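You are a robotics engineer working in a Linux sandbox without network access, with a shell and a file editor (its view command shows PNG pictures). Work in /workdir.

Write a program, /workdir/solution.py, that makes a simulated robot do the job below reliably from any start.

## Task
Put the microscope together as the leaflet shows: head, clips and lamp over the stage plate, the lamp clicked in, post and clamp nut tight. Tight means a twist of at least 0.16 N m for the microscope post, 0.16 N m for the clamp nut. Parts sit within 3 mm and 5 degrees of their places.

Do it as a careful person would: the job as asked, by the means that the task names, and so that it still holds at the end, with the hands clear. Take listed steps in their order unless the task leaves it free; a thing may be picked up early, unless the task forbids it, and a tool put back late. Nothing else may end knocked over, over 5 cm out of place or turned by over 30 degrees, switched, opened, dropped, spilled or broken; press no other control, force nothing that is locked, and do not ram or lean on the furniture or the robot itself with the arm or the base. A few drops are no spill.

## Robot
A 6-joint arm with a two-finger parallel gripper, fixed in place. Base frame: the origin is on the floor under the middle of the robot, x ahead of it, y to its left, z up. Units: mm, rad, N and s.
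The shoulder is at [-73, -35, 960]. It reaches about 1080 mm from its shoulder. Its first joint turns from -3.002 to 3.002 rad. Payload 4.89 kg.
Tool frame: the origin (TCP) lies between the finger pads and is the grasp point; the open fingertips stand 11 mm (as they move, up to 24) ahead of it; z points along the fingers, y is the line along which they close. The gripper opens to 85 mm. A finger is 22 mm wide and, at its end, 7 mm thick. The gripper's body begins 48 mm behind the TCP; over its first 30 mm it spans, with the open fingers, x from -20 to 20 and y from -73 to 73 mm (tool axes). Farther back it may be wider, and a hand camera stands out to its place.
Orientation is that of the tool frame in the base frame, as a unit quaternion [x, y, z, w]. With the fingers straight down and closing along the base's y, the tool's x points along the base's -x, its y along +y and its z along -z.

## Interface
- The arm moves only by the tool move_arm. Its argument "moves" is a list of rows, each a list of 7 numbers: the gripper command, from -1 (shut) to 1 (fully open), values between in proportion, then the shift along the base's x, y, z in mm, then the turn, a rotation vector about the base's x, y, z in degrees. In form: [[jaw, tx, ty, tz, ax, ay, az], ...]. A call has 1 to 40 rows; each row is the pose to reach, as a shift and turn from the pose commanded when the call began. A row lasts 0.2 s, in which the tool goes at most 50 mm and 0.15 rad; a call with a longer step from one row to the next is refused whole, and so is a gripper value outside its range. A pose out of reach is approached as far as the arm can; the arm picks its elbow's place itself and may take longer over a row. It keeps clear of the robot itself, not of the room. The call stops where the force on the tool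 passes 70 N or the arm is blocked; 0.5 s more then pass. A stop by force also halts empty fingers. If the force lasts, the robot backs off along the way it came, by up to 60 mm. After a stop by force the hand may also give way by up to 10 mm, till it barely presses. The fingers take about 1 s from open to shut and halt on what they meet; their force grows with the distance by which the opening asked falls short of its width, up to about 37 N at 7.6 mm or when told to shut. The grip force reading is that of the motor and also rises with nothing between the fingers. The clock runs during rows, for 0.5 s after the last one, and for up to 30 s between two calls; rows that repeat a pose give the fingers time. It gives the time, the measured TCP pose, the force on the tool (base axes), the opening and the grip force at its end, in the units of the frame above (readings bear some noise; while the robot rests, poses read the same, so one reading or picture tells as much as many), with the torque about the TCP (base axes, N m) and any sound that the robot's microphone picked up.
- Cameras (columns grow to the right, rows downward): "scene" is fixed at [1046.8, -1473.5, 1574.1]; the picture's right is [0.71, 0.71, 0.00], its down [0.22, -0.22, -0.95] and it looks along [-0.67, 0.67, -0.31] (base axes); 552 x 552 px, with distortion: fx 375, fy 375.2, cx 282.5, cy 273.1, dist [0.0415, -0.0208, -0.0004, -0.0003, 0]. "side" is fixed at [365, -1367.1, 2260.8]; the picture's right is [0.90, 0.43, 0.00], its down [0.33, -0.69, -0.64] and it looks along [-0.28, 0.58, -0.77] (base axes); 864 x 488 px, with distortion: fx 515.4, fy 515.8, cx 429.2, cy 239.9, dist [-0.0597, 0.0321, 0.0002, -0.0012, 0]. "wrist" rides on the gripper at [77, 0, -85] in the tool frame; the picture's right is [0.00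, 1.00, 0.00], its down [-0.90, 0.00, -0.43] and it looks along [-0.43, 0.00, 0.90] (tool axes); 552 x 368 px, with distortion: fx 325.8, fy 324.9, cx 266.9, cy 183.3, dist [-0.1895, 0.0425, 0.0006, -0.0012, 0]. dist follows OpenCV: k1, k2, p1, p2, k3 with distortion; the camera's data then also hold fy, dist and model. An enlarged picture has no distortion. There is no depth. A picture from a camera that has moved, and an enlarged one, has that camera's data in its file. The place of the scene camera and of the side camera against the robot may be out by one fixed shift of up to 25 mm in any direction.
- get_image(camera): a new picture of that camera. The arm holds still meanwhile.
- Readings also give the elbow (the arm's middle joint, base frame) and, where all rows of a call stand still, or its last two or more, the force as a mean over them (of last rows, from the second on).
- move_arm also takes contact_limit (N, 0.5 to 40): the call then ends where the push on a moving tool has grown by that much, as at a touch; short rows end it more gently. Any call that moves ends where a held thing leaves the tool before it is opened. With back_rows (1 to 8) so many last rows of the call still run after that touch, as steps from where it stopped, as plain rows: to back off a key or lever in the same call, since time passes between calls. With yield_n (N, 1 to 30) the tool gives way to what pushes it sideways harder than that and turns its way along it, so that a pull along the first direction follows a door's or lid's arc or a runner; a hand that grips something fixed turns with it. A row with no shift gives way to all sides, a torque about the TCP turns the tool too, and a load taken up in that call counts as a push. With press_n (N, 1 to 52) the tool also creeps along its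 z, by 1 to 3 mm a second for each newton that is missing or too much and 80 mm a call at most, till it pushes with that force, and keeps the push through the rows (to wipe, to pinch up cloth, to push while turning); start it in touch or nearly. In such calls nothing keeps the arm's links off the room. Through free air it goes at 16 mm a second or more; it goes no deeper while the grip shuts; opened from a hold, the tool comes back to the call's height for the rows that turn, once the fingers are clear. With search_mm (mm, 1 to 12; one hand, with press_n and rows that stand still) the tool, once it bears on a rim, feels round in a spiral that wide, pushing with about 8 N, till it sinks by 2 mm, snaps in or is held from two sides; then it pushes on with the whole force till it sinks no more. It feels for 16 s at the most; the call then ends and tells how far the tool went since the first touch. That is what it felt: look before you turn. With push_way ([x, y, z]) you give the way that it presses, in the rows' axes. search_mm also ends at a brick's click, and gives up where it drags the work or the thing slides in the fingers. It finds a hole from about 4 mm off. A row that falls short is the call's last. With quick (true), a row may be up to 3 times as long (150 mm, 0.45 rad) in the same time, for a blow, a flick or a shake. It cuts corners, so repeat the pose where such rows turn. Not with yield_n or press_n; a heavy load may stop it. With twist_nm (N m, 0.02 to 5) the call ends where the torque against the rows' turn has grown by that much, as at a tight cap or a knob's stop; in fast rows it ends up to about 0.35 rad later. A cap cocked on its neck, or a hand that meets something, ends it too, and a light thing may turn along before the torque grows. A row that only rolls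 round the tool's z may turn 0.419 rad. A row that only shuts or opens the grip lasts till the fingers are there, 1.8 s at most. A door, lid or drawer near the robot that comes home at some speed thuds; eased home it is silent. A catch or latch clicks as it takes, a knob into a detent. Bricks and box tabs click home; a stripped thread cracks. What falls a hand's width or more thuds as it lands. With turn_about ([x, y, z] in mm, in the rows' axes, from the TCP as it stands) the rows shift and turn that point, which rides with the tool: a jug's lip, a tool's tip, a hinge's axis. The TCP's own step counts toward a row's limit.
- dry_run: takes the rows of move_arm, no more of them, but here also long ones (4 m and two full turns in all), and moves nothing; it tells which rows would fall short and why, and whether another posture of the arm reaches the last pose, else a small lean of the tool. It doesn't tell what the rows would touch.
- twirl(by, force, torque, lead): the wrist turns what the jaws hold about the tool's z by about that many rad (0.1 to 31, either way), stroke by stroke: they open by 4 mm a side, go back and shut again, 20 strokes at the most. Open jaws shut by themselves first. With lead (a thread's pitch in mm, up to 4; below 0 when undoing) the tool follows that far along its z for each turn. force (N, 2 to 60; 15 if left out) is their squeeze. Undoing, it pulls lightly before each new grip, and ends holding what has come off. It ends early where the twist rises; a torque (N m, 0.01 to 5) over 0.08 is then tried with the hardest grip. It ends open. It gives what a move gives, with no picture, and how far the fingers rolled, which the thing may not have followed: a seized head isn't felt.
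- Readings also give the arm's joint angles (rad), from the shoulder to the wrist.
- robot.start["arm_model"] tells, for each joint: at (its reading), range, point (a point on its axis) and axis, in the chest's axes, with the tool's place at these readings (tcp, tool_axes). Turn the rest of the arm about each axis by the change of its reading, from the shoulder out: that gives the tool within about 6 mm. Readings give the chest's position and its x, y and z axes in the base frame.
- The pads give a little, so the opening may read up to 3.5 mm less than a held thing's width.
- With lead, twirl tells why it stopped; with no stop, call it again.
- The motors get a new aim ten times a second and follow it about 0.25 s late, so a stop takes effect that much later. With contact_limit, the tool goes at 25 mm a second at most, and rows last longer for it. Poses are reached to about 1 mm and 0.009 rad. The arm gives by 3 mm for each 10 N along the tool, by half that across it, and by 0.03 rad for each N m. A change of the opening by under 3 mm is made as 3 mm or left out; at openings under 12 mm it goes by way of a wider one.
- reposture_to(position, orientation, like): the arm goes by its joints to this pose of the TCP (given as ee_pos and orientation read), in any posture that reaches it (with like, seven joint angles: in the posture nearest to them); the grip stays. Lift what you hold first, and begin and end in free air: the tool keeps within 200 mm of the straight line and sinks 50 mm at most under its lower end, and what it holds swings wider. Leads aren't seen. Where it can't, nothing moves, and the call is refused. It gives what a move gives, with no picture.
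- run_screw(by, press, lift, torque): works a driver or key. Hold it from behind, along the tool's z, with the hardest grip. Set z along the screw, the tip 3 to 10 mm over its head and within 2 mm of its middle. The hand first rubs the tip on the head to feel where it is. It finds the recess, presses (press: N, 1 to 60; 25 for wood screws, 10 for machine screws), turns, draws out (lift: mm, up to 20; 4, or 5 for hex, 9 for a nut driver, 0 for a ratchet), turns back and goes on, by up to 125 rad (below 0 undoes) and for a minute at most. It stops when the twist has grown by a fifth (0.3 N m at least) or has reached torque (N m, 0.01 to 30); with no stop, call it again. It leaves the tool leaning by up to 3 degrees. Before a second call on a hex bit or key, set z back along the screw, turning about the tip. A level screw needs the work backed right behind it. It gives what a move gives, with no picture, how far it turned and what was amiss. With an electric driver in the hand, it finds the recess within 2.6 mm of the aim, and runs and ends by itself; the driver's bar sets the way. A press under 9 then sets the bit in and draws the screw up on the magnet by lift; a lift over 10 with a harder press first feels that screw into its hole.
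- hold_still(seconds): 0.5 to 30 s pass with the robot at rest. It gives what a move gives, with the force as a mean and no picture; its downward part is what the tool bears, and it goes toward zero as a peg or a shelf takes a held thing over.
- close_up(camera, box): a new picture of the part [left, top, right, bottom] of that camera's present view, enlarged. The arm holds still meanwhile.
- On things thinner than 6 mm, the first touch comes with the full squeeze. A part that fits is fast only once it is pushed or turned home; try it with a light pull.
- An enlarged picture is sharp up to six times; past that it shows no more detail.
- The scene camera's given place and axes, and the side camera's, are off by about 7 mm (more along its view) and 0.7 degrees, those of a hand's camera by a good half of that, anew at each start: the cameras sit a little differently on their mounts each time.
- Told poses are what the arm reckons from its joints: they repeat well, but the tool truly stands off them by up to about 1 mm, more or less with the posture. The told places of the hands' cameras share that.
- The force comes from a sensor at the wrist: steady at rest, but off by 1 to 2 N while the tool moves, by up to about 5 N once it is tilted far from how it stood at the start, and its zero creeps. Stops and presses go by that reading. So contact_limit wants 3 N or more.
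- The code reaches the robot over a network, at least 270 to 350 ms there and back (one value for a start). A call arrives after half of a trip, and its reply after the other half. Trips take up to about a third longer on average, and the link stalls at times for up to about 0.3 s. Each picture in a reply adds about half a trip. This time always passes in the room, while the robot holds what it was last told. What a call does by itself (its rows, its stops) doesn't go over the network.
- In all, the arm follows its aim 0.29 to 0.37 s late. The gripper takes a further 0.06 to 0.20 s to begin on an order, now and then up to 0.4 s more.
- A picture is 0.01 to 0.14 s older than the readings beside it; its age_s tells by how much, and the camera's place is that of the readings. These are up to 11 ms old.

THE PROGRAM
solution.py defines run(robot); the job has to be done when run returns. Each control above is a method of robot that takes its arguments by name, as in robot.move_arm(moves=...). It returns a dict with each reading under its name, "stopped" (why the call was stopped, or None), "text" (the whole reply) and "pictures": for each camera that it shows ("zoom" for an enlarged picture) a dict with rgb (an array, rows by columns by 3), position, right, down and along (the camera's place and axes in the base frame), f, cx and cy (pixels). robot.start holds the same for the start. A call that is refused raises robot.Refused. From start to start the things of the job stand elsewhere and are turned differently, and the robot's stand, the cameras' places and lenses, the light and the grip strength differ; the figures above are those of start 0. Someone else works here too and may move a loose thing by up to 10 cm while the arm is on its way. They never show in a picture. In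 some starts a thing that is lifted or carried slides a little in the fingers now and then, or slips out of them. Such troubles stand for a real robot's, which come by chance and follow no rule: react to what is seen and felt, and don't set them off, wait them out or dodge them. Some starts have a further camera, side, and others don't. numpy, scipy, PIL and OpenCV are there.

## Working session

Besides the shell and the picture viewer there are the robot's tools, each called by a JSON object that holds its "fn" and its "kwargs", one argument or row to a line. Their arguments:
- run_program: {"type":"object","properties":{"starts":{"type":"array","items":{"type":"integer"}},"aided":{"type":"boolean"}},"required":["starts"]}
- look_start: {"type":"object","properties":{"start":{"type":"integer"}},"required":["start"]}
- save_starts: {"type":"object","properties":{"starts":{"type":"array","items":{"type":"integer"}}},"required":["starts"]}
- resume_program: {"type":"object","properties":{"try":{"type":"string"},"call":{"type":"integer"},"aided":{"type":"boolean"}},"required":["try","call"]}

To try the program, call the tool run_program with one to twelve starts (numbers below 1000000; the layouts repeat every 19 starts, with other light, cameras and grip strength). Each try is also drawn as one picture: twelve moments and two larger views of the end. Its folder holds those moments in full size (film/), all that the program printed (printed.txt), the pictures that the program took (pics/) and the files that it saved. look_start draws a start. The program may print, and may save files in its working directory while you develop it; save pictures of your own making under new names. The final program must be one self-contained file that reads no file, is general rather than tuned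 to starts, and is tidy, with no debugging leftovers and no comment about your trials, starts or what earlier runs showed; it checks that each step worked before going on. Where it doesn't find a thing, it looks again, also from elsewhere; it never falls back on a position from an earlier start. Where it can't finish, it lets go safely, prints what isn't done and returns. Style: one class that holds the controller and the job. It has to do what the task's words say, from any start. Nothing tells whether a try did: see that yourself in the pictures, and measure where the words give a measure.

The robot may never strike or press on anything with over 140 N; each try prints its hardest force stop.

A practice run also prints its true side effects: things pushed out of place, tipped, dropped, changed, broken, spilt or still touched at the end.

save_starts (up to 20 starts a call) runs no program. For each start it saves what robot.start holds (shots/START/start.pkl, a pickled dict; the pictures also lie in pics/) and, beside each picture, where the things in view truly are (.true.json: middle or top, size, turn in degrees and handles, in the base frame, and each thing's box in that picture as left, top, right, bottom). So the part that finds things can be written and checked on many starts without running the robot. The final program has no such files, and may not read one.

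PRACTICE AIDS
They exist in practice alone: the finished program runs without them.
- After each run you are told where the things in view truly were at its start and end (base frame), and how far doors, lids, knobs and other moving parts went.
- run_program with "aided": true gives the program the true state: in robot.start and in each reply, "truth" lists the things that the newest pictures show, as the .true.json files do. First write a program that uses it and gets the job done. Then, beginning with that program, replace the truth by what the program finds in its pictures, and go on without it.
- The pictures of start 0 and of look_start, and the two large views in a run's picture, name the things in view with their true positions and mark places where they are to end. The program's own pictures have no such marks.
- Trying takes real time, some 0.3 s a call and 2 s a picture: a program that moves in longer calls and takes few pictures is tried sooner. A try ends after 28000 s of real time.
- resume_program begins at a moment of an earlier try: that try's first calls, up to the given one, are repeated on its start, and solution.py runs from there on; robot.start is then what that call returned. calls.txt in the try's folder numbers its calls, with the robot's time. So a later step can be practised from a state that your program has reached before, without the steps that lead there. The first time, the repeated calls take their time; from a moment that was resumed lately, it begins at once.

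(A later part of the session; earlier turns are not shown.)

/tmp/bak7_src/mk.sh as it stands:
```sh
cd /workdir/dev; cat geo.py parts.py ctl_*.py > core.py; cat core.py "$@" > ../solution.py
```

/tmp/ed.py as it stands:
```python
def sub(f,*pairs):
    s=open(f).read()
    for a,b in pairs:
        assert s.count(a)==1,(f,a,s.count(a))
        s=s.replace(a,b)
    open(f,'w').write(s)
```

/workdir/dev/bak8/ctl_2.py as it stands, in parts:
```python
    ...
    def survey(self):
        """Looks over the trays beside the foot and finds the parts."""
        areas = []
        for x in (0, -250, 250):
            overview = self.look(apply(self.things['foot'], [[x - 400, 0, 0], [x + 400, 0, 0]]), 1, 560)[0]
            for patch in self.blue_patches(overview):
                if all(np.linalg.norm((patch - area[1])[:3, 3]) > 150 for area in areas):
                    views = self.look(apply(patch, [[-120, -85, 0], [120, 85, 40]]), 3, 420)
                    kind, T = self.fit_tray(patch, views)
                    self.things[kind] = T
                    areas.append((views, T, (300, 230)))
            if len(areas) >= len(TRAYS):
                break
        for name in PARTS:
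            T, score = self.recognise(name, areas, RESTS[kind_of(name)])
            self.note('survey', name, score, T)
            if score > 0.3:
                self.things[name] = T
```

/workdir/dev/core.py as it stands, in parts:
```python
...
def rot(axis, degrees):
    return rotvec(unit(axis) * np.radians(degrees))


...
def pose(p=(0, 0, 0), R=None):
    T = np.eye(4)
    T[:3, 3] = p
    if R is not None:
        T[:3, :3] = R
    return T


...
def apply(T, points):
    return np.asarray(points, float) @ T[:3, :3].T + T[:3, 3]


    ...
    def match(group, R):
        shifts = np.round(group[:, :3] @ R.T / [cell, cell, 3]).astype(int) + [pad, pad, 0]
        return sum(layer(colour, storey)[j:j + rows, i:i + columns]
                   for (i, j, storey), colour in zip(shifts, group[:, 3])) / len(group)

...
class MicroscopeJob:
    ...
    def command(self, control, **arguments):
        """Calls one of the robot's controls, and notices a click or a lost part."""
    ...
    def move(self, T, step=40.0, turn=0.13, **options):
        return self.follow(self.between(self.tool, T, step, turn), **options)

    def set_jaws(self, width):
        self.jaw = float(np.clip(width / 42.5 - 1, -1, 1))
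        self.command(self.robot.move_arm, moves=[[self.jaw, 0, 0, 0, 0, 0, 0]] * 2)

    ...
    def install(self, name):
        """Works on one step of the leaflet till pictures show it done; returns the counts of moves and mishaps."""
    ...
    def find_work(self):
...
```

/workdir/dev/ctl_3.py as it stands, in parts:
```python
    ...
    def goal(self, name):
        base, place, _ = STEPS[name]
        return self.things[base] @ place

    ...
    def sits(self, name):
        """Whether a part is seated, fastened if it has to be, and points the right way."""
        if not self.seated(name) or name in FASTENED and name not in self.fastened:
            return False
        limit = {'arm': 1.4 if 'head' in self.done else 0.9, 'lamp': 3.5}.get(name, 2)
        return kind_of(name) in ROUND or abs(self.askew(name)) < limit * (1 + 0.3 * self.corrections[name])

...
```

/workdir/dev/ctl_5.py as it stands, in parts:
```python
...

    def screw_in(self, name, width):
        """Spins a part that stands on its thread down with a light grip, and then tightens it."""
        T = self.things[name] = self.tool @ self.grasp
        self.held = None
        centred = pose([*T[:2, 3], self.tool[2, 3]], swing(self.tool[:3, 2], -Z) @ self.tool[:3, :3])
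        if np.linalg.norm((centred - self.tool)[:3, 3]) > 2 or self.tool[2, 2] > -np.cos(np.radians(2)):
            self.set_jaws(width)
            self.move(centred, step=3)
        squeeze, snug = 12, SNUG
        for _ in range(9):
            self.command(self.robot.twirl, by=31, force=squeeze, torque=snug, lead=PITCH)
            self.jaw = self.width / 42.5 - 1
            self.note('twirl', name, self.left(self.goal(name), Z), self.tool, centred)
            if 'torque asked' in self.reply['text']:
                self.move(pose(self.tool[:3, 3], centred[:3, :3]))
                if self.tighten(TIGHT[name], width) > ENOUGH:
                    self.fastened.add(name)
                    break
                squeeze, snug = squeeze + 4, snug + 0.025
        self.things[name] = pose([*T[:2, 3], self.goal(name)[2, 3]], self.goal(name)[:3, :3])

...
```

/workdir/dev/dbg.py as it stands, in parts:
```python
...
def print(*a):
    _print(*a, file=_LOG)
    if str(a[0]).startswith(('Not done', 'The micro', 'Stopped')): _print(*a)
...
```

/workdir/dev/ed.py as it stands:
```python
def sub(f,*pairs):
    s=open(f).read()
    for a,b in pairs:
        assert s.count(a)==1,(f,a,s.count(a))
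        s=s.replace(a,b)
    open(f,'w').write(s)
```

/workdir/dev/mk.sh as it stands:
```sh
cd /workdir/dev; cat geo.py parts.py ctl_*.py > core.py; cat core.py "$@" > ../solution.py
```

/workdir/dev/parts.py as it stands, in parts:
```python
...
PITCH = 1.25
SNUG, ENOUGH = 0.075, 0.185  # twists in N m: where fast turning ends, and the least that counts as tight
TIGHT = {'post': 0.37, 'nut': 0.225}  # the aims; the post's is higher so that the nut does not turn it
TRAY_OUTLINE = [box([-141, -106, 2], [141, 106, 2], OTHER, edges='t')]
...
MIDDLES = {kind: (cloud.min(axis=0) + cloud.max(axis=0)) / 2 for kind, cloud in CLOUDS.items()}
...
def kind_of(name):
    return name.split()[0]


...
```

```bash
cd /workdir/runs/046_start205; head -75 printed.txt | cut -c1-100
```

```text
step post  arm=-45 foot=-45 nut=-45 post=-45 ring=75
touch post 4.95 arm=-45 foot=-45 nut=-45 post=-74 ring=75
twirl post 2.76 arm=-45 foot=-45 nut=-45 post=-34 ring=75
twirl post 2.57 arm=-45 foot=-45 nut=-45 post=-66 ring=75
twist None 0.13 arm=-45 foot=-45 nut=-45 post=-66 ring=75
twist None 0.12 arm=-45 foot=-45 nut=-45 post=-66 ring=75
twist None 0.11 arm=-45 foot=-45 nut=-45 post=-66 ring=75
twist None 0.15 arm=-45 foot=-45 nut=-45 post=-66 ring=75
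twist None 0.19 arm=-45 foot=-45 nut=-45 post=-66 ring=75
twist None 0.25 arm=-45 foot=-45 nut=-45 post=-66 ring=75
twist None 0.18 arm=-45 foot=-45 nut=-45 post=-66 ring=75
twist None 0.18 arm=-45 foot=-45 nut=-45 post=-66 ring=75
twist None 0.15 arm=-45 foot=-45 nut=-45 post=-66 ring=75
twist None 0.13 arm=-45 foot=-45 nut=-45 post=-66 ring=75
twist None 0.11 arm=-45 foot=-45 nut=-45 post=-66 ring=75
twist None 0.15 arm=-45 foot=-45 nut=-45 post=-66 ring=75
twist None 0.17 arm=-45 foot=-45 nut=-45 post=-66 ring=75
twist None 0.21 arm=-45 foot=-45 nut=-45 post=-66 ring=75
twist None 0.21 arm=-45 foot=-45 nut=-45 post=-66 ring=75
twist None 0.19 arm=-45 foot=-45 nut=-45 post=-66 ring=75
twist None 0.17 arm=-45 foot=-45 nut=-45 post=-66 ring=75
twist None 0.15 arm=-45 foot=-45 nut=-45 post=-66 ring=75
twist None 0.11 arm=-45 foot=-45 nut=-45 post=-66 ring=75
twist None 0.13 arm=-45 foot=-45 nut=-45 post=-66 ring=75
twist None 0.14 arm=-45 foot=-45 nut=-45 post=-66 ring=75
twist None 0.19 arm=-45 foot=-45 nut=-45 post=-66 ring=75
twist None 0.21 arm=-45 foot=-45 nut=-45 post=-66 ring=75
twist None 0.19 arm=-45 foot=-45 nut=-45 post=-66 ring=75
twist None 0.15 arm=-45 foot=-45 nut=-45 post=-66 ring=75
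twist None 0.15 arm=-45 foot=-45 nut=-45 post=-66 ring=75
step ring  arm=-45 foot=-45 nut=-45 post=-66 ring=75
touch ring 46.64 arm=-45 foot=-45 nut=-45 post=-66 ring=32
step arm  arm=-45 foot=-46 nut=-45 post=-67 ring=32
touch arm -0.11 arm=-46 foot=-46 nut=-45 post=-67 ring=32
step nut  arm=-46 foot=-46 nut=-45 post=-67 ring=32
touch nut 7.41 arm=-46 foot=-46 nut=-66 post=-67 ring=32
twirl nut 3.71 arm=-45 foot=-46 nut=-22 post=-67 ring=32
twirl nut -0.19 arm=-45 foot=-46 nut=160 post=-67 ring=32
twirl nut -0.29 arm=-48 foot=-46 nut=-175 post=-70 ring=29
twist None 0.11 arm=-48 foot=-46 nut=-177 post=-70 ring=29
twist None 0.14 arm=-48 foot=-46 nut=180 post=-70 ring=29
twist None 0.17 arm=-48 foot=-46 nut=177 post=-70 ring=29
twist None 0.16 arm=-48 foot=-46 nut=175 post=-70 ring=29
twist None 0.23 arm=-48 foot=-46 nut=172 post=-70 ring=29
step arm  arm=-48 foot=-46 nut=172 post=-70 ring=29
turned arm 0.00 arm=-46 foot=-46 nut=174 post=-68 ring=31
step head  arm=-46 foot=-46 nut=174 post=-68 ring=31
Stopped: enough.
Not done: head, eyepiece 1, eyepiece 2.
-1 0.29 [ 0.  0. -1.] arm=-47 foot=-46 nut=173 post=-68 ring=30
-2 0.28 [-0.  1. -0.] arm=-48 foot=-46 nut=172 post=-70 ring=29
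-3 0.29 [ 0.  1. -1.] arm=-49 foot=-46 nut=171 post=-71 ring=28
-4 0.28 [-0.  1. -0.] arm=-50 foot=-46 nut=170 post=-71 ring=27
-5 0.26 [-2. -2. -0.] arm=-51 foot=-46 nut=169 post=-72 ring=26
-6 0.27 [-2.  0. -0.] arm=-52 foot=-46 nut=169 post=-73 ring=25
-7 0.28 [-2. -3. -1.] arm=-53 foot=-46 nut=168 post=-74 ring=24
-8 0.30 [-4. -2. -0.] arm=-54 foot=-46 nut=167 post=-74 ring=23
-9 0.40 [-3. -3. -0.] arm=-55 foot=-46 nut=166 post=-74 ring=23
-10 0.43 [-2. -3. -0.] arm=-56 foot=-46 nut=165 post=-74 ring=23
-11 0.42 [-2. -3. -0.] arm=-57 foot=-46 nut=165 post=-74 ring=23
-12 0.44 [-2. -3.  0.] arm=-58 foot=-46 nut=164 post=-74 ring=23
-10 -0.30 [-4. -2.  0.] arm=-57 foot=-46 nut=164 post=-74 ring=23
-8 -0.30 [-4. -3. -0.] arm=-54 foot=-46 nut=167 post=-71 ring=26
-6 -0.30 [-4. -1.  0.] arm=-52 foot=-46 nut=170 post=-69 ring=29
-4 -0.27 [-3. -2.  0.] arm=-50 foot=-46 nut=171 post=-67 ring=30
-2 -0.24 [-4. -2. -1.] arm=-48 foot=-46 nut=173 post=-65 ring=32
0 -0.22 [-4. -2. -0.] arm=-46 foot=-46 nut=175 post=-63 ring=34
2 -0.20 [-3.  0. -0.] arm=-44 foot=-46 nut=177 post=-61 ring=37
4 -0.19 [ 0. -2. -0.] arm=-42 foot=-46 nut=179 post=-60 ring=38
6 -0.17 [ 1. -2.  1.] arm=-40 foot=-46 nut=-179 post=-58 ring=41
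8 -0.18 [ 1. -2.  1.] arm=-38 foot=-46 nut=-177 post=-56 ring=42
10 -0.13 [ 1. -1.  2.] arm=-36 foot=-46 nut=-175 post=-54 ring=44
12 -0.13 [ 1. -1.  2.] arm=-34 foot=-46 nut=-174 post=-52 ring=46
14 -0.09 [ 1. -2.  2.] arm=-32 foot=-46 nut=-171 post=-50 ring=49
16 -0.07 [2. 2. 1.] arm=-30 foot=-46 nut=-169 post=-48 ring=50
```

```bash
cd /workdir/dev; cat > r11.py <<'EOF'

class Probe(Dbg):
    def tr(s):
        out = {}
        for cam in ('wrist', 'scene'):
            for x in s.robot.get_image(camera=cam)['truth']:
                for k in ('nut', 'post', 'arm', 'foot'):
                    if k in x['name']: out[k] = x['yaw']
            if len(out) == 4: break
        return ' '.join(f'{k}={v:.0f}' for k, v in sorted(out.items()))
    def note(s, what, name, *a):
        super().note(what, name, *a)
        if what in ('twirl', 'turned'): print('TRUTH', what, name, s.tr(), s.reply['wrist_torque'])
    def tighten(s, *a):
        t = super().tighten(*a); print('TRUTH tightened %.2f' % t, s.tr()); return t

def run(robot):
    j = Probe(robot)
    j.find_work()
    for name in ('post', 'ring', 'arm', 'nut', 'arm'):
        if name in j.done: j.done.remove(name)
        j.note('step', name)
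        j.install(name)
        print('TRUTH done', name, j.tr())
EOF
sh mk.sh dbg.py r11.py
```

```text
(no output)
```

{"fn": "run_program", "kwargs": {
  "starts": [200,202,203,205,209,136,158,114],
  "aided": true
}}

```text
start 200: the program ran to its end; ended at 659 s after 203 calls; force stops 0; side effects: none; picture: runs/047_start200/film.png
truly, at the start (base frame, mm): round stage plate middle [230.0, 788.0, 754.0], turned -45.0 degrees; stage clip middle [147.0, 738.0, 758.0], turned -45.0 degrees; stage clip middle [180.0, 706.0, 758.0], turned -45.0 degrees; stop ring middle [131.0, 803.0, 750.0], turned -45.0 degrees; focus arm middle [85.0, 877.0, 764.0], turned -45.0 degrees; microscope head middle [540.0, 462.0, 797.0], turned -45.0 degrees; eyepiece middle [378.0, 499.0, 766.0], turned -45.0 degrees; eyepiece middle [397.0, 457.0, 766.0], turned -39.0 degrees; microscope post middle [180.0, 852.0, 811.0], turned -45.0 degrees; clamp nut middle [91.0, 762.0, 753.0], turned -45.0 degrees
truly, at the end (base frame, mm): round stage plate middle [230.0, 788.0, 754.0], turned -45.0 degrees; stage clip middle [147.0, 738.0, 758.0], turned -45.0 degrees; stage clip middle [180.0, 706.0, 758.0], turned -45.0 degrees; stop ring middle [363.0, 702.0, 842.0], turned -68.0 degrees; focus arm middle [329.0, 669.0, 868.0], turned -45.0 degrees; microscope head middle [540.0, 462.0, 797.0], turned -45.0 degrees; eyepiece middle [378.0, 499.0, 766.0], turned -45.0 degrees; eyepiece middle [397.0, 457.0, 766.0], turned -39.0 degrees; spot lamp middle [512.0, 543.0, 752.0], turned 71.0 degrees; microscope post middle [363.0, 702.0, 833.0], turned -60.0 degrees; clamp nut middle [363.0, 702.0, 897.0], turned 178.0 degrees; microscope foot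 middle [322.0, 661.0, 759.0], turned -45.0 degrees; microscope leaflet middle [518.0, 869.0, 873.0], turned -37.0 degrees; blue parts tray middle [138.0, 817.0, 748.0], turned -45.0 degrees; blue parts tray middle [477.0, 477.0, 748.0], turned -45.0 degrees

start 202: the program ran to its end; ended at 686 s after 206 calls; force stops 0; side effects: none; picture: runs/047_start202/film.png
truly, at the start (base frame, mm): round stage plate middle [159.0, 718.0, 754.0], turned -45.0 degrees; stage clip middle [76.0, 668.0, 758.0], turned -45.0 degrees; stop ring middle [60.0, 732.0, 750.0], turned -45.0 degrees; focus arm middle [14.0, 806.0, 764.0], turned -45.0 degrees; microscope head middle [434.0, 334.0, 797.0], turned -95.0 degrees; eyepiece middle [307.0, 384.0, 766.0], turned -31.0 degrees; eyepiece middle [381.0, 433.0, 766.0], turned -146.0 degrees; spot lamp middle [515.0, 416.0, 752.0], turned 54.0 degrees; microscope post middle [110.0, 781.0, 811.0], turned -45.0 degrees; clamp nut middle [20.0, 692.0, 753.0], turned -45.0 degrees
truly, at the end (base frame, mm): round stage plate middle [159.0, 718.0, 754.0], turned -45.0 degrees; stage clip middle [76.0, 668.0, 758.0], turned -45.0 degrees; stop ring middle [293.0, 631.0, 842.0], turned -64.0 degrees; focus arm middle [259.0, 598.0, 868.0], turned -45.0 degrees; microscope head middle [434.0, 334.0, 797.0], turned -95.0 degrees; eyepiece middle [307.0, 384.0, 766.0], turned -31.0 degrees; eyepiece middle [381.0, 433.0, 766.0], turned -146.0 degrees; spot lamp middle [515.0, 416.0, 752.0], turned 54.0 degrees; microscope post middle [292.0, 631.0, 833.0], turned -52.0 degrees; clamp nut middle [292.0, 631.0, 897.0], turned -172.0 degrees; microscope foot middle [251.0, 590.0, 759.0], turned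 -45.0 degrees; microscope leaflet middle [475.0, 764.0, 873.0], turned -44.0 degrees; blue parts tray middle [67.0, 746.0, 748.0], turned -45.0 degrees; blue parts tray middle [408.0, 387.0, 748.0], turned -31.0 degrees

start 203: the program ran to its end; ended at 644 s after 180 calls; force stops 0; side effects: none; picture: runs/047_start203/film.png
truly, at the start (base frame, mm): round stage plate middle [207.0, 697.0, 754.0], turned -43.0 degrees; stage clip middle [126.0, 643.0, 758.0], turned -43.0 degrees; stage clip middle [160.0, 612.0, 758.0], turned -43.0 degrees; stop ring middle [107.0, 707.0, 750.0], turned -43.0 degrees; focus arm middle [58.0, 779.0, 764.0], turned -43.0 degrees; microscope head middle [465.0, 290.0, 797.0], turned 13.0 degrees; eyepiece middle [373.0, 422.0, 766.0], turned -58.0 degrees; spot lamp middle [440.0, 445.0, 752.0], turned -149.0 degrees; microscope post middle [155.0, 758.0, 811.0], turned -43.0 degrees; clamp nut middle [69.0, 665.0, 753.0], turned -43.0 degrees; blue parts tray middle [114.0, 721.0, 748.0], turned -43.0 degrees; microscope foot middle [286.0, 555.0, 759.0], turned -45.0 degrees
truly, at the end (base frame, mm): round stage plate middle [207.0, 697.0, 754.0], turned -43.0 degrees; stage clip middle [126.0, 643.0, 758.0], turned -43.0 degrees; stage clip middle [160.0, 612.0, 758.0], turned -43.0 degrees; stop ring middle [328.0, 596.0, 842.0], turned -42.0 degrees; focus arm middle [295.0, 562.0, 868.0], turned -44.0 degrees; microscope head middle [465.0, 290.0, 797.0], turned 13.0 degrees; eyepiece middle [373.0, 422.0, 766.0], turned -58.0 degrees; eyepiece middle [433.0, 379.0, 766.0], turned 76.0 degrees; spot lamp middle [440.0, 445.0, 752.0], turned -149.0 degrees; microscope post middle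 [328.0, 596.0, 833.0], turned -46.0 degrees; clamp nut middle [328.0, 596.0, 897.0], turned -167.0 degrees; microscope foot middle [286.0, 555.0, 759.0], turned -45.0 degrees; microscope leaflet middle [497.0, 717.0, 873.0], turned -47.0 degrees; blue parts tray middle [114.0, 721.0, 748.0], turned -43.0 degrees; blue parts tray middle [465.0, 379.0, 748.0], turned -58.0 degrees

start 205: the program ran to its end; ended at 686 s after 197 calls; force stops 0; side effects: none; picture: runs/047_start205/film.png
truly, at the start (base frame, mm): round stage plate middle [159.0, 718.0, 754.0], turned -45.0 degrees; stage clip middle [109.0, 635.0, 758.0], turned -45.0 degrees; stop ring middle [67.0, 747.0, 750.0], turned 75.0 degrees; focus arm middle [14.0, 806.0, 764.0], turned -45.0 degrees; microscope head middle [486.0, 395.0, 797.0], turned -50.0 degrees; eyepiece middle [328.0, 446.0, 766.0], turned -50.0 degrees; eyepiece middle [417.0, 333.0, 766.0], turned 82.0 degrees; spot lamp middle [355.0, 386.0, 752.0], turned -175.0 degrees; microscope post middle [110.0, 781.0, 811.0], turned -45.0 degrees; clamp nut middle [20.0, 692.0, 753.0], turned -45.0 degrees; blue parts tray middle [425.0, 416.0, 748.0], turned -50.0 degrees
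truly, at the end (base frame, mm): round stage plate middle [159.0, 718.0, 754.0], turned -45.0 degrees; stage clip middle [109.0, 635.0, 758.0], turned -45.0 degrees; stop ring middle [292.0, 631.0, 842.0], turned 52.0 degrees; focus arm middle [259.0, 598.0, 868.0], turned -45.0 degrees; microscope head middle [486.0, 395.0, 797.0], turned -50.0 degrees; eyepiece middle [328.0, 446.0, 766.0], turned -50.0 degrees; eyepiece middle [417.0, 333.0, 766.0], turned 82.0 degrees; spot lamp middle [355.0, 386.0, 752.0], turned -175.0 degrees; microscope post middle [292.0, 631.0, 833.0], turned -41.0 degrees; clamp nut middle [292.0, 631.0, 897.0], turned -164.0 degrees; microscope foot middle [251.0, 590.0, 759.0], turned -45.0 degrees; microscope leaflet middle [481.0, 774.0, 873.0], turned -34.0 degrees; blue parts tray middle [67.0, 746.0, 748.0], turned -45.0 degrees; blue parts tray middle [425.0, 416.0, 748.0], turned -50.0 degrees

start 209: the program ran to its end; ended at 683 s after 197 calls; force stops 0; side effects: none; picture: runs/047_start209/film.png
truly, at the start (base frame, mm): round stage plate middle [187.0, 823.0, 754.0], turned -47.0 degrees; stage clip middle [103.0, 776.0, 758.0], turned -47.0 degrees; stage clip middle [134.0, 742.0, 758.0], turned -47.0 degrees; stop ring middle [89.0, 841.0, 750.0], turned -47.0 degrees; focus arm middle [46.0, 917.0, 764.0], turned -47.0 degrees; microscope head middle [438.0, 439.0, 797.0], turned -87.0 degrees; eyepiece middle [350.0, 553.0, 766.0], turned -46.0 degrees; eyepiece middle [395.0, 506.0, 766.0], turned -46.0 degrees; spot lamp middle [421.0, 542.0, 752.0], turned -84.0 degrees; microscope post middle [140.0, 888.0, 811.0], turned -47.0 degrees; clamp nut middle [47.0, 802.0, 753.0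], turned -47.0 degrees
truly, at the end (base frame, mm): round stage plate middle [187.0, 823.0, 754.0], turned -47.0 degrees; stage clip middle [103.0, 776.0, 758.0], turned -47.0 degrees; stage clip middle [134.0, 742.0, 758.0], turned -47.0 degrees; stop ring middle [328.0, 737.0, 842.0], turned -66.0 degrees; focus arm middle [294.0, 704.0, 868.0], turned -45.0 degrees; microscope head middle [438.0, 439.0, 797.0], turned -87.0 degrees; eyepiece middle [350.0, 553.0, 766.0], turned -46.0 degrees; eyepiece middle [395.0, 506.0, 766.0], turned -46.0 degrees; spot lamp middle [421.0, 542.0, 752.0], turned -84.0 degrees; microscope post middle [328.0, 738.0, 833.0], turned -64.0 degrees; clamp nut middle [328.0, 738.0, 897.0], turned -163.0 degrees; microscope foot middle [287.0, 697.0, 759.0], turned -45.0 degrees; microscope leaflet middle [502.0, 890.0, 873.0], turned -49.0 degrees; blue parts tray middle [448.0, 530.0, 748.0], turned -46.0 degrees; blue parts tray middle [96.0, 855.0, 748.0], turned -47.0 degrees

start 136: the program ran to its end; ended at 705 s after 204 calls; force stops 0; side effects: none; picture: runs/047_start136/film.png
truly, at the start (base frame, mm): round stage plate middle [269.0, 690.0, 754.0], turned -48.0 degrees; stage clip middle [152.0, 630.0, 752.0], turned -53.0 degrees; stage clip middle [214.0, 611.0, 758.0], turned -48.0 degrees; stop ring middle [171.0, 710.0, 750.0], turned -48.0 degrees; focus arm middle [129.0, 787.0, 764.0], turned -48.0 degrees; microscope head middle [569.0, 359.0, 797.0], turned -52.0 degrees; eyepiece middle [413.0, 414.0, 766.0], turned -52.0 degrees; eyepiece middle [453.0, 363.0, 766.0], turned -52.0 degrees; spot lamp middle [486.0, 437.0, 752.0], turned -114.0 degrees; microscope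 post middle [223.0, 757.0, 811.0], turned -48.0 degrees; clamp nut middle [128.0, 673.0, 753.0], turned -48.0 degrees; blue parts tray middle [179.0, 724.0, 748.0], turned -48.0 degrees; microscope foot middle [357.0, 555.0, 759.0], turned -45.0 degrees
truly, at the end (base frame, mm): round stage plate middle [269.0, 690.0, 754.0], turned -48.0 degrees; stop ring middle [398.0, 596.0, 842.0], turned -71.0 degrees; focus arm middle [365.0, 563.0, 868.0], turned -45.0 degrees; microscope head middle [569.0, 359.0, 797.0], turned -52.0 degrees; eyepiece middle [413.0, 414.0, 766.0], turned -52.0 degrees; eyepiece middle [453.0, 363.0, 766.0], turned -52.0 degrees; spot lamp middle [486.0, 437.0, 752.0], turned -114.0 degrees; microscope post middle [398.0, 596.0, 833.0], turned -44.0 degrees; clamp nut middle [398.0, 596.0, 897.0], turned -178.0 degrees; microscope foot middle [357.0, 555.0, 759.0], turned -45.0 degrees; microscope leaflet middle [594.0, 736.0, 873.0], turned -54.0 degrees; blue parts tray middle [509.0, 381.0, 748.0], turned -52.0 degrees; blue parts tray middle [179.0, 724.0, 748.0], turned -48.0 degrees; brown mailer front wall middle [406.0, 646.0, 561.0], turned to 0.0 degrees (shut 90.0, open 0.0)
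truly, parts that move: brown mailer front wall turns from 90 (shut) to 0 (open) degrees: 0 at the start, 0 to 0 on the way, 0 at the end; brown mailer right front ear turns from 90 (shut) to 0 (open) degrees: -0 at the start, -0 to -0 on the way, -0 at the end

start 158: the program ran to its end; ended at 691 s after 197 calls; force stops 0; side effects: none; picture: runs/047_start158/film.png
truly, at the start (base frame, mm): round stage plate middle [547.0, 449.0, 754.0], turned -104.0 degrees; stage clip middle [462.0, 495.0, 758.0], turned -104.0 degrees; stage clip middle [450.0, 451.0, 758.0], turned -104.0 degrees; stop ring middle [509.0, 542.0, 750.0], turned -104.0 degrees; focus arm middle [549.0, 619.0, 764.0], turned -104.0 degrees; microscope head middle [570.0, 65.0, 797.0], turned 105.0 degrees; eyepiece middle [438.0, 101.0, 766.0], turned -76.0 degrees; eyepiece middle [502.0, 78.0, 766.0], turned 113.0 degrees; spot lamp middle [484.0, -6.0, 752.0], turned -165.0 degrees; microscope post middle [577.0, 524.0, 811.0], turned -104.0 degrees; clamp nut middle [454.0, 556.0, 753.0], turned -104.0 degrees; blue parts tray middle [512.0, 31.0, 748.0], turned -76.0 degrees; microscope foot middle [545.0, 290.0, 759.0], turned -90.0 degrees; microscope leaflet middle [806.0, 287.0, 873.0], turned -84.0 degrees
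truly, at the end (base frame, mm): round stage plate middle [547.0, 449.0, 754.0], turned -104.0 degrees; stage clip middle [462.0, 495.0, 758.0], turned -104.0 degrees; stage clip middle [450.0, 451.0, 758.0], turned -104.0 degrees; stop ring middle [603.0, 290.0, 842.0], turned -141.0 degrees; focus arm middle [556.0, 290.0, 868.0], turned -91.0 degrees; microscope head middle [570.0, 65.0, 797.0], turned 105.0 degrees; eyepiece middle [438.0, 101.0, 766.0], turned -76.0 degrees; eyepiece middle [502.0, 78.0, 766.0], turned 113.0 degrees; spot lamp middle [484.0, -6.0, 752.0], turned -165.0 degrees; microscope post middle [603.0, 290.0, 833.0], turned -119.0 degrees; clamp nut middle [603.0, 290.0, 897.0], turned 148.0 degrees; microscope foot middle [545.0, 290.0, 759.0], turned -90.0 degrees; microscope leaflet middle [806.0, 287.0, 873.0], turned -84.0 degrees; blue parts tray middle [525.0, 543.0, 748.0], turned -104.0 degrees; blue parts tray middle [512.0, 31.0, 748.0], turned -76.0 degrees

start 114: the program ran to its end; ended at 717 s after 207 calls; force stops 0; side effects: none; picture: runs/047_start114/film.png
truly, at the start (base frame, mm): round stage plate middle [187.0, 823.0, 754.0], turned -47.0 degrees; stage clip middle [103.0, 776.0, 758.0], turned -47.0 degrees; stage clip middle [134.0, 742.0, 758.0], turned -47.0 degrees; stop ring middle [89.0, 841.0, 750.0], turned -47.0 degrees; focus arm middle [46.0, 917.0, 764.0], turned -47.0 degrees; microscope head middle [438.0, 439.0, 797.0], turned -87.0 degrees; eyepiece middle [350.0, 553.0, 766.0], turned -46.0 degrees; eyepiece middle [395.0, 506.0, 766.0], turned -46.0 degrees; spot lamp middle [421.0, 542.0, 752.0], turned -84.0 degrees; microscope post middle [140.0, 888.0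, 811.0], turned -47.0 degrees; clamp nut middle [47.0, 802.0, 753.0], turned -47.0 degrees
truly, at the end (base frame, mm): round stage plate middle [187.0, 823.0, 754.0], turned -47.0 degrees; stage clip middle [134.0, 742.0, 758.0], turned -47.0 degrees; stop ring middle [328.0, 737.0, 842.0], turned -67.0 degrees; focus arm middle [295.0, 704.0, 868.0], turned -44.0 degrees; microscope head middle [438.0, 439.0, 797.0], turned -87.0 degrees; eyepiece middle [350.0, 553.0, 766.0], turned -46.0 degrees; eyepiece middle [395.0, 506.0, 766.0], turned -46.0 degrees; spot lamp middle [421.0, 542.0, 752.0], turned -84.0 degrees; microscope post middle [328.0, 738.0, 833.0], turned -56.0 degrees; clamp nut middle [328.0, 738.0, 897.0], turned -171.0 degrees; microscope foot middle [287.0, 697.0, 759.0], turned -45.0 degrees; microscope leaflet middle [502.0, 890.0, 873.0], turned -49.0 degrees; blue parts tray middle [448.0, 530.0, 748.0], turned -46.0 degrees; blue parts tray middle [96.0, 855.0, 748.0], turned -47.0 degrees; brown mailer front wall middle [335.0, 788.0, 561.0], turned to 0.0 degrees (shut 90.0, open 0.0)
truly, parts that move: brown mailer front wall turns from 90 (shut) to 0 (open) degrees: 0 at the start, 0 to 0 on the way, 0 at the end; brown mailer right front ear turns from 90 (shut) to 0 (open) degrees: -0 at the start, -0 to -0 on the way, -0 at the end
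```

```bash
cd /workdir/runs; for d in 047*; do echo "## $d"; grep TRUTH $d/log.txt | cut -c7-100 | grep -v "done ring"; done
```

```text
## 047_start114
twirl post arm=-47 foot=-45 nut=-47 post=-28 [-0.02, 0.15, 0.03]
twirl post arm=-47 foot=-45 nut=-47 post=-35 [0.0, -0.01, 0.03]
tightened 0.31 arm=-47 foot=-45 nut=-47 post=-58
done post arm=-47 foot=-45 nut=-47 post=-58
turned arm arm=-45 foot=-45 nut=-47 post=-58 [0.09, 0.16, 0.01]
done arm arm=-45 foot=-45 nut=-47 post=-58
twirl nut arm=-45 foot=-45 nut=-19 post=-58 [-0.01, 0.06, 0.03]
twirl nut arm=-45 foot=-45 nut=163 post=-58 [-0.11, 0.11, 0.01]
twirl nut arm=-44 foot=-45 nut=-163 post=-56 [-0.12, 0.16, 0.01]
tightened 0.23 arm=-44 foot=-45 nut=-171 post=-56
done nut arm=-44 foot=-45 nut=-171 post=-56
done arm arm=-44 foot=-45 nut=-171 post=-56
## 047_start136
twirl post arm=-48 foot=-45 nut=-48 post=-20 [0.13, -0.08, 0.01]
twirl post arm=-48 foot=-45 nut=-48 post=-37 [0.12, -0.02, 0.01]
tightened 0.23 arm=-48 foot=-45 nut=-48 post=-42
done post arm=-48 foot=-45 nut=-48 post=-42
done arm arm=-45 foot=-45 nut=-48 post=-42
twirl nut arm=-43 foot=-45 nut=-23 post=-42 [0.13, 0.01, 0.01]
twirl nut arm=-43 foot=-45 nut=158 post=-42 [-0.01, -0.15, -0.01]
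twirl nut arm=-48 foot=-45 nut=-164 post=-47 [0.1, -0.02, 0.01]
tightened 0.27 arm=-48 foot=-45 nut=180 post=-47
done nut arm=-48 foot=-45 nut=180 post=-47
turned arm arm=-45 foot=-45 nut=-178 post=-44 [0.04, -0.04, -0.22]
done arm arm=-45 foot=-45 nut=-178 post=-44
## 047_start158
twirl post arm=-104 foot=-90 nut=-104 post=-89 [0.02, -0.02, 0.02]
twirl post arm=-104 foot=-90 nut=-104 post=-111 [-0.01, -0.06, 0.0]
tightened 0.41 arm=-104 foot=-90 nut=-104 post=-120
done post arm=-104 foot=-90 nut=-104 post=-120
turned arm arm=-90 foot=-90 nut=-104 post=-120 [0.12, 0.01, -0.01]
done arm arm=-90 foot=-90 nut=-104 post=-120
twirl nut arm=-91 foot=-90 nut=-59 post=-120 [0.02, -0.09, 0.01]
twirl nut arm=-91 foot=-90 nut=122 post=-120 [0.03, -0.07, 0.03]
twirl nut arm=-92 foot=-90 nut=160 post=-120 [0.09, -0.17, 0.0]
tightened 0.24 arm=-92 foot=-90 nut=147 post=-120
done nut arm=-92 foot=-90 nut=147 post=-120
turned arm arm=-91 foot=-90 nut=148 post=-119 [0.05, -0.12, -0.27]
done arm arm=-91 foot=-90 nut=148 post=-119
## 047_start200
twirl post arm=-45 foot=-45 nut=-45 post=-40 [-0.05, -0.01, -0.02]
twirl post arm=-45 foot=-45 nut=-45 post=-53 [0.01, 0.09, -0.01]
tightened 0.25 arm=-45 foot=-45 nut=-45 post=-60
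done post arm=-45 foot=-45 nut=-45 post=-60
done arm arm=-45 foot=-45 nut=-45 post=-60
twirl nut arm=-44 foot=-45 nut=-28 post=-60 [-0.04, 0.05, -0.02]
twirl nut arm=-44 foot=-45 nut=159 post=-60 [-0.02, 0.07, 0.0]
twirl nut arm=-50 foot=-45 nut=-168 post=-64 [-0.11, 0.02, -0.01]
tightened 0.26 arm=-50 foot=-45 nut=173 post=-65
done nut arm=-50 foot=-45 nut=173 post=-65
turned arm arm=-46 foot=-45 nut=178 post=-60 [-0.09, 0.03, -0.24]
done arm arm=-45 foot=-45 nut=178 post=-60
## 047_start202
twirl post arm=-45 foot=-45 nut=-45 post=-22 [0.0, -0.06, -0.02]
twirl post arm=-45 foot=-45 nut=-45 post=-40 [0.08, -0.09, -0.02]
tightened 0.23 arm=-45 foot=-45 nut=-45 post=-53
done post arm=-45 foot=-45 nut=-45 post=-53
done arm arm=-45 foot=-45 nut=-45 post=-53
twirl nut arm=-46 foot=-45 nut=-13 post=-53 [0.02, -0.07, 0.0]
twirl nut arm=-46 foot=-45 nut=167 post=-53 [-0.05, 0.0, -0.01]
twirl nut arm=-53 foot=-45 nut=-164 post=-59 [0.0, -0.08, -0.01]
tightened 0.23 arm=-53 foot=-45 nut=-180 post=-59
done nut arm=-53 foot=-45 nut=-180 post=-59
turned arm arm=-45 foot=-45 nut=-172 post=-52 [-0.07, 0.0, -0.28]
done arm arm=-45 foot=-45 nut=-172 post=-52
## 047_start203
twirl post arm=-43 foot=-45 nut=-43 post=-26 [-0.07, 0.05, 0.0]
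twirl post arm=-43 foot=-45 nut=-43 post=-28 [0.01, 0.0, 0.0]
tightened 0.30 arm=-43 foot=-45 nut=-43 post=-49
done post arm=-43 foot=-45 nut=-43 post=-49
done arm arm=-45 foot=-45 nut=-43 post=-49
twirl nut arm=-46 foot=-45 nut=-25 post=-49 [0.0, 0.09, 0.0]
twirl nut arm=-46 foot=-45 nut=156 post=-49 [0.01, 0.1, 0.0]
twirl nut arm=-43 foot=-45 nut=-159 post=-46 [0.09, 0.11, 0.0]
tightened 0.27 arm=-44 foot=-45 nut=-167 post=-46
done nut arm=-44 foot=-45 nut=-167 post=-46
done arm arm=-44 foot=-45 nut=-167 post=-46
## 047_start205
twirl post arm=-45 foot=-45 nut=-45 post=-20 [0.03, -0.06, -0.01]
twirl post arm=-45 foot=-45 nut=-45 post=-29 [0.07, 0.03, 0.0]
tightened 0.22 arm=-45 foot=-45 nut=-45 post=-40
done post arm=-45 foot=-45 nut=-45 post=-40
done arm arm=-45 foot=-45 nut=-45 post=-40
twirl nut arm=-44 foot=-45 nut=-15 post=-40 [-0.02, -0.04, 0.0]
twirl nut arm=-43 foot=-45 nut=164 post=-40 [-0.02, 0.03, 0.0]
twirl nut arm=-52 foot=-45 nut=-157 post=-48 [0.01, 0.0, 0.01]
tightened 0.23 arm=-52 foot=-45 nut=-171 post=-48
done nut arm=-52 foot=-45 nut=-171 post=-48
turned arm arm=-45 foot=-45 nut=-164 post=-41 [-0.1, 0.06, -0.24]
done arm arm=-45 foot=-45 nut=-164 post=-41
## 047_start209
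twirl post arm=-47 foot=-45 nut=-47 post=-34 [-0.01, -0.02, 0.0]
twirl post arm=-47 foot=-45 nut=-47 post=-46 [0.06, 0.12, -0.02]
tightened 0.29 arm=-47 foot=-45 nut=-47 post=-64
done post arm=-47 foot=-45 nut=-47 post=-64
done arm arm=-46 foot=-45 nut=-47 post=-64
twirl nut arm=-45 foot=-45 nut=-16 post=-64 [0.15, 0.0, -0.01]
twirl nut arm=-44 foot=-45 nut=164 post=-64 [0.2, 0.04, -0.02]
twirl nut arm=-45 foot=-45 nut=-150 post=-64 [0.13, -0.06, 0.0]
tightened 0.24 arm=-45 foot=-45 nut=-163 post=-64
done nut arm=-45 foot=-45 nut=-163 post=-64
done arm arm=-45 foot=-45 nut=-163 post=-64
```

```bash
cd /workdir/runs; python3 - <<'EOF'
import glob,re
res={'post':[], 'nut':[]}
for d in sorted(glob.glob('/workdir/runs/0[34][1457]_*')):
    try: L=open(d+'/log.txt').read().split('\n')
    except: continue
    cur={'post':[], 'nut':[]}
    for a,b in zip(L,L[1:]):
        m=re.search(r'fingers rolled: (\S+)',a); n=re.match(r'\[\d+\] twirl (\w+)',b)
        if m and n: cur[n[1]].append(float(m[1])*(1 if 'torque asked' not in a else -1))
    for k in cur:
        if cur[k]: res[k].append(('%.1f'%sum(map(abs,cur[k])))+('*' if sum(x<0 for x in cur[k])>1 else ''))
for k in res: print(k, ' '.join(res[k]))
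EOF
grep -h "fingers rolled" 044_start209/log.txt | cut -c1-150; grep -A12 "twirl" 044_start209/calls.txt | head -8 | cut -c1-200
```

```text
post 24.6 24.6 24.8 24.8 24.8 23.8 24.6 24.8 24.6 24.8 24.6 25.0 24.6 24.8 24.6 24.6 24.5 24.6 25.0 24.8 24.5 24.6 24.6 24.6 24.6 24.8 23.8 24.6 24.5 23.9 23.8 24.7 24.5 24.8 24.6 25.4 24.6 24.6 24.6 24.8 24.6 24.6 24.6 24.6 24.8 24.8 24.6 24.6
nut 39.4 39.5 39.1 39.1 39.1 39.5 39.4 39.2 39.3 39.1 39.4 39.3 39.5 39.5 39.3 39.4 39.2 39.3 39.3 39.1 39.2 39.3 39.3 39.4 39.1 39.2 39.5 42.3 39.2 39.4 39.5 39.3 39.4 39.1 39.2 39.3 39.1 39.3 39.4 39.2 39.3 39.3 39.3 39.4 39.2 39.5 39.3 39.3
   [189] w=31.4 F=[ 0.9 -1.1  0.5] fingers rolled: 18.326 | strokes: 7
   [190] w=31.4 F=[ 0.9 -0.2  0.3] fingers rolled: 6.318 | strokes: 5 | stopped: the twist at the wrist rose to the torque asked for
   [301] w=44.5 F=[-0.9 -0.7  0.1] fingers rolled: 18.326 | strokes: 7
   [302] w=44.5 F=[-0.4 -1.  -0.2] fingers rolled: 15.708 | strokes: 6
   [303] w=44.5 F=[-0.9  0.   0.6] fingers rolled: 5.306 | strokes: 4 | stopped: the twist at the wrist rose to the torque asked for
189 496.9 s twirl
190 541.5 s twirl
191 543.5 s move_arm
192 545.4 s move_arm
193 546.9 s move_arm
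194 548.6 s move_arm
195 550.2 s move_arm
196 551.9 s move_arm
```

```bash
cd /workdir/dev; cat > /tmp/e.py <<'EOF'
from ed import sub
sub('parts.py',
 ("TIGHT = {", "NUT_RUN = 37.8  # rad that the nut is spun fast; it turns about one more before it bears on the arm\nTIGHT = {"))
sub('ctl_2.py',
 ("""            if score > 0.3:
                self.things[name] = T
""", """            if score > 0.3:
                self.things[name] = T
            elif T is not None:
                self.last_seen[name] = apply(T, MIDDLES[kind_of(name)])
"""))
sub('ctl_3.py', ("'lamp': 3.5}", "'lamp': 3.5 if 'post' in self.done else 2}"))
sub('ctl_5.py',
 ("""    def screw_in(self, name, width):
""", """    def spin(self, by, attempt=0):
        \"\"\"Twirls what is between the jaws down its thread with a light grip; True once it is snug.\"\"\"
        self.command(self.robot.twirl, by=min(by, 31), force=12 + 4 * attempt, torque=SNUG + 0.025 * attempt, lead=PITCH)
        self.jaw = self.width / 42.5 - 1
        self.note('twirl', 'thread', 0, None)
        return 'torque asked' in self.reply['text']

    def run_nut_down(self, centred, width):
        \"\"\"Spins the nut nearly home and eases it on from there, so that it doesn't drag the arm round; True once snug.\"\"\"
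        left = NUT_RUN
        for _ in range(6):
            if self.spin(left):
                return True
            left -= abs(self.reply['fingers rolled'])
            if left < 0.2:
                break
        self.move(pose(self.tool[:3, 3], centred[:3, :3] @ rot(Z, -50)))
        self.set_jaws(0)
        snug = not self.move(self.tool @ pose(R=rot(Z, 120)), turn=0.04, twist_nm=SNUG)
        self.set_jaws(width)
        self.note('twirl', 'eased', snug, None)
        return snug

    def screw_in(self, name, width):
"""),
 ("""        squeeze, snug = 12, SNUG
        for _ in range(9):
            self.command(self.robot.twirl, by=31, force=squeeze, torque=snug, lead=PITCH)
            self.jaw = self.width / 42.5 - 1
            self.note('twirl', name, self.left(self.goal(name), Z), self.tool, centred)
            if 'torque asked' in self.reply['text']:
                self.move(pose(self.tool[:3, 3], centred[:3, :3]))
                if self.tighten(TIGHT[name], width) > ENOUGH:
                    self.fastened.add(name)
                    break
                squeeze, snug = squeeze + 4, snug + 0.025
""", """        snug, attempt = name == 'nut' and self.run_nut_down(centred, width), 0
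        for _ in range(9):
            if snug or self.spin(31, attempt):
                self.move(pose(self.tool[:3, 3], centred[:3, :3]))
                if self.tighten(TIGHT[name], width) > ENOUGH:
                    self.fastened.add(name)
                    break
                snug, attempt = False, attempt + 1
"""))
EOF
python3 - <<'EOF'
import sys; sys.path.insert(0,'/workdir/dev')
exec(open('/tmp/e.py').read())
EOF
sh mk.sh dbg.py r11.py; python3 -c "import core"; grep -h "stopped" /workdir/runs/0*/log.txt | grep -i "twist\|torque" | grep -v "fingers rolled" | head -3
```

```text
   [213] w=19.6 F=[-0.1  0.1 -0.4] stopped in row 10: the torque grew by the amount asked; the commanded pose is now the measured one
```

{"fn": "run_program", "kwargs": {
  "starts": [200,205,209,206],
  "aided": true
}}

```text
start 200: the program ran to its end; ended at 667 s after 206 calls; force stops 0; side effects: none; picture: runs/048_start200/film.png
truly, at the start (base frame, mm): round stage plate middle [230.0, 788.0, 754.0], turned -45.0 degrees; stage clip middle [147.0, 738.0, 758.0], turned -45.0 degrees; stage clip middle [180.0, 706.0, 758.0], turned -45.0 degrees; stop ring middle [131.0, 803.0, 750.0], turned -45.0 degrees; focus arm middle [85.0, 877.0, 764.0], turned -45.0 degrees; microscope head middle [540.0, 462.0, 797.0], turned -45.0 degrees; eyepiece middle [378.0, 499.0, 766.0], turned -45.0 degrees; eyepiece middle [397.0, 457.0, 766.0], turned -39.0 degrees; microscope post middle [180.0, 852.0, 811.0], turned -45.0 degrees; clamp nut middle [91.0, 762.0, 753.0], turned -45.0 degrees
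truly, at the end (base frame, mm): round stage plate middle [230.0, 788.0, 754.0], turned -45.0 degrees; stage clip middle [147.0, 738.0, 758.0], turned -45.0 degrees; stage clip middle [180.0, 706.0, 758.0], turned -45.0 degrees; stop ring middle [363.0, 702.0, 842.0], turned -74.0 degrees; focus arm middle [330.0, 669.0, 868.0], turned -45.0 degrees; microscope head middle [540.0, 462.0, 797.0], turned -45.0 degrees; eyepiece middle [378.0, 499.0, 766.0], turned -45.0 degrees; eyepiece middle [397.0, 457.0, 766.0], turned -39.0 degrees; spot lamp middle [512.0, 543.0, 752.0], turned 71.0 degrees; microscope post middle [363.0, 702.0, 833.0], turned -60.0 degrees; clamp nut middle [363.0, 702.0, 897.0], turned -174.0 degrees; microscope foot middle [322.0, 661.0, 759.0], turned -45.0 degrees; microscope leaflet middle [518.0, 869.0, 873.0], turned -37.0 degrees; blue parts tray middle [138.0, 817.0, 748.0], turned -45.0 degrees; blue parts tray middle [477.0, 477.0, 748.0], turned -45.0 degrees

start 205: the program ran to its end; ended at 775 s after 223 calls; force stops 0; side effects: none; picture: runs/048_start205/film.png
truly, at the start (base frame, mm): round stage plate middle [159.0, 718.0, 754.0], turned -45.0 degrees; stage clip middle [109.0, 635.0, 758.0], turned -45.0 degrees; stop ring middle [67.0, 747.0, 750.0], turned 75.0 degrees; focus arm middle [14.0, 806.0, 764.0], turned -45.0 degrees; microscope head middle [486.0, 395.0, 797.0], turned -50.0 degrees; eyepiece middle [328.0, 446.0, 766.0], turned -50.0 degrees; eyepiece middle [417.0, 333.0, 766.0], turned 82.0 degrees; spot lamp middle [355.0, 386.0, 752.0], turned -175.0 degrees; microscope post middle [110.0, 781.0, 811.0], turned -45.0 degrees; clamp nut middle [20.0, 692.0, 753.0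], turned -45.0 degrees; blue parts tray middle [425.0, 416.0, 748.0], turned -50.0 degrees
truly, at the end (base frame, mm): round stage plate middle [159.0, 718.0, 754.0], turned -45.0 degrees; stage clip middle [109.0, 635.0, 758.0], turned -45.0 degrees; stop ring middle [296.0, 630.0, 842.0], turned 60.0 degrees; focus arm middle [264.0, 597.0, 868.0], turned -44.0 degrees; microscope head middle [486.0, 395.0, 797.0], turned -50.0 degrees; eyepiece middle [328.0, 446.0, 766.0], turned -50.0 degrees; eyepiece middle [417.0, 333.0, 766.0], turned 82.0 degrees; spot lamp middle [355.0, 386.0, 752.0], turned -175.0 degrees; microscope post middle [297.0, 630.0, 833.0], turned -65.0 degrees; clamp nut middle [297.0, 630.0, 897.0], turned 43.0 degrees; microscope foot middle [256.0, 589.0, 759.0], turned -44.0 degrees; microscope leaflet middle [481.0, 774.0, 873.0], turned -34.0 degrees; blue parts tray middle [67.0, 746.0, 748.0], turned -45.0 degrees; blue parts tray middle [425.0, 416.0, 748.0], turned -50.0 degrees

start 209: the program ran to its end; ended at 678 s after 203 calls; force stops 0; side effects: none; picture: runs/048_start209/film.png
truly, at the start (base frame, mm): round stage plate middle [187.0, 823.0, 754.0], turned -47.0 degrees; stage clip middle [103.0, 776.0, 758.0], turned -47.0 degrees; stage clip middle [134.0, 742.0, 758.0], turned -47.0 degrees; stop ring middle [89.0, 841.0, 750.0], turned -47.0 degrees; focus arm middle [46.0, 917.0, 764.0], turned -47.0 degrees; microscope head middle [438.0, 439.0, 797.0], turned -87.0 degrees; eyepiece middle [350.0, 553.0, 766.0], turned -46.0 degrees; eyepiece middle [395.0, 506.0, 766.0], turned -46.0 degrees; spot lamp middle [421.0, 542.0, 752.0], turned -84.0 degrees; microscope post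 middle [140.0, 888.0, 811.0], turned -47.0 degrees; clamp nut middle [47.0, 802.0, 753.0], turned -47.0 degrees
truly, at the end (base frame, mm): round stage plate middle [187.0, 823.0, 754.0], turned -47.0 degrees; stage clip middle [103.0, 776.0, 758.0], turned -47.0 degrees; stage clip middle [134.0, 742.0, 758.0], turned -47.0 degrees; stop ring middle [328.0, 737.0, 842.0], turned -63.0 degrees; focus arm middle [294.0, 704.0, 868.0], turned -45.0 degrees; microscope head middle [438.0, 439.0, 797.0], turned -87.0 degrees; eyepiece middle [350.0, 553.0, 766.0], turned -46.0 degrees; eyepiece middle [395.0, 506.0, 766.0], turned -46.0 degrees; spot lamp middle [421.0, 542.0, 752.0], turned -84.0 degrees; microscope post middle [328.0, 737.0, 833.0], turned -67.0 degrees; clamp nut middle [328.0, 737.0, 897.0], turned -167.0 degrees; microscope foot middle [286.0, 696.0, 759.0], turned -45.0 degrees; microscope leaflet middle [502.0, 890.0, 873.0], turned -49.0 degrees; blue parts tray middle [448.0, 530.0, 748.0], turned -46.0 degrees; blue parts tray middle [96.0, 855.0, 748.0], turned -47.0 degrees

start 206: the program ran to its end; ended at 640 s after 186 calls; force stops 0; side effects: none; picture: runs/048_start206/film.png
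truly, at the start (base frame, mm): round stage plate middle [620.0, 495.0, 754.0], turned -90.0 degrees; stage clip middle [534.0, 518.0, 758.0], turned -73.0 degrees; stage clip middle [526.0, 472.0, 758.0], turned -90.0 degrees; stop ring middle [560.0, 575.0, 750.0], turned -90.0 degrees; focus arm middle [579.0, 660.0, 764.0], turned -90.0 degrees; microscope head middle [599.0, 42.0, 797.0], turned -100.0 degrees; eyepiece middle [535.0, 195.0, 766.0], turned -100.0 degrees; eyepiece middle [505.0, 41.0, 766.0], turned -12.0 degrees; spot lamp middle [647.0, 107.0, 753.0], turned -106.0 degrees; microscope post middle [630.0, 575.0, 811.0], turned -90.0 degrees; clamp nut middle [503.0, 575.0, 753.0], turned -90.0 degrees; blue parts tray middle [575.0, 580.0, 748.0], turned -90.0 degrees; microscope foot middle [595.0, 340.0, 759.0], turned -90.0 degrees
truly, at the end (base frame, mm): round stage plate middle [620.0, 495.0, 754.0], turned -90.0 degrees; stage clip middle [526.0, 472.0, 758.0], turned -90.0 degrees; stop ring middle [653.0, 340.0, 842.0], turned -108.0 degrees; focus arm middle [606.0, 340.0, 868.0], turned -90.0 degrees; microscope head middle [599.0, 42.0, 797.0], turned -100.0 degrees; eyepiece middle [535.0, 195.0, 766.0], turned -100.0 degrees; eyepiece middle [505.0, 41.0, 766.0], turned -12.0 degrees; spot lamp middle [647.0, 107.0, 753.0], turned -106.0 degrees; microscope post middle [653.0, 340.0, 833.0], turned -101.0 degrees; clamp nut middle [653.0, 340.0, 897.0], turned 151.0 degrees; microscope foot middle [595.0, 340.0, 759.0], turned -90.0 degrees; microscope leaflet middle [874.0, 289.0, 873.0], turned -108.0 degrees; blue parts tray middle [575.0, 580.0, 748.0], turned -90.0 degrees; blue parts tray middle [575.0, 102.0, 748.0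], turned -100.0 degrees
```

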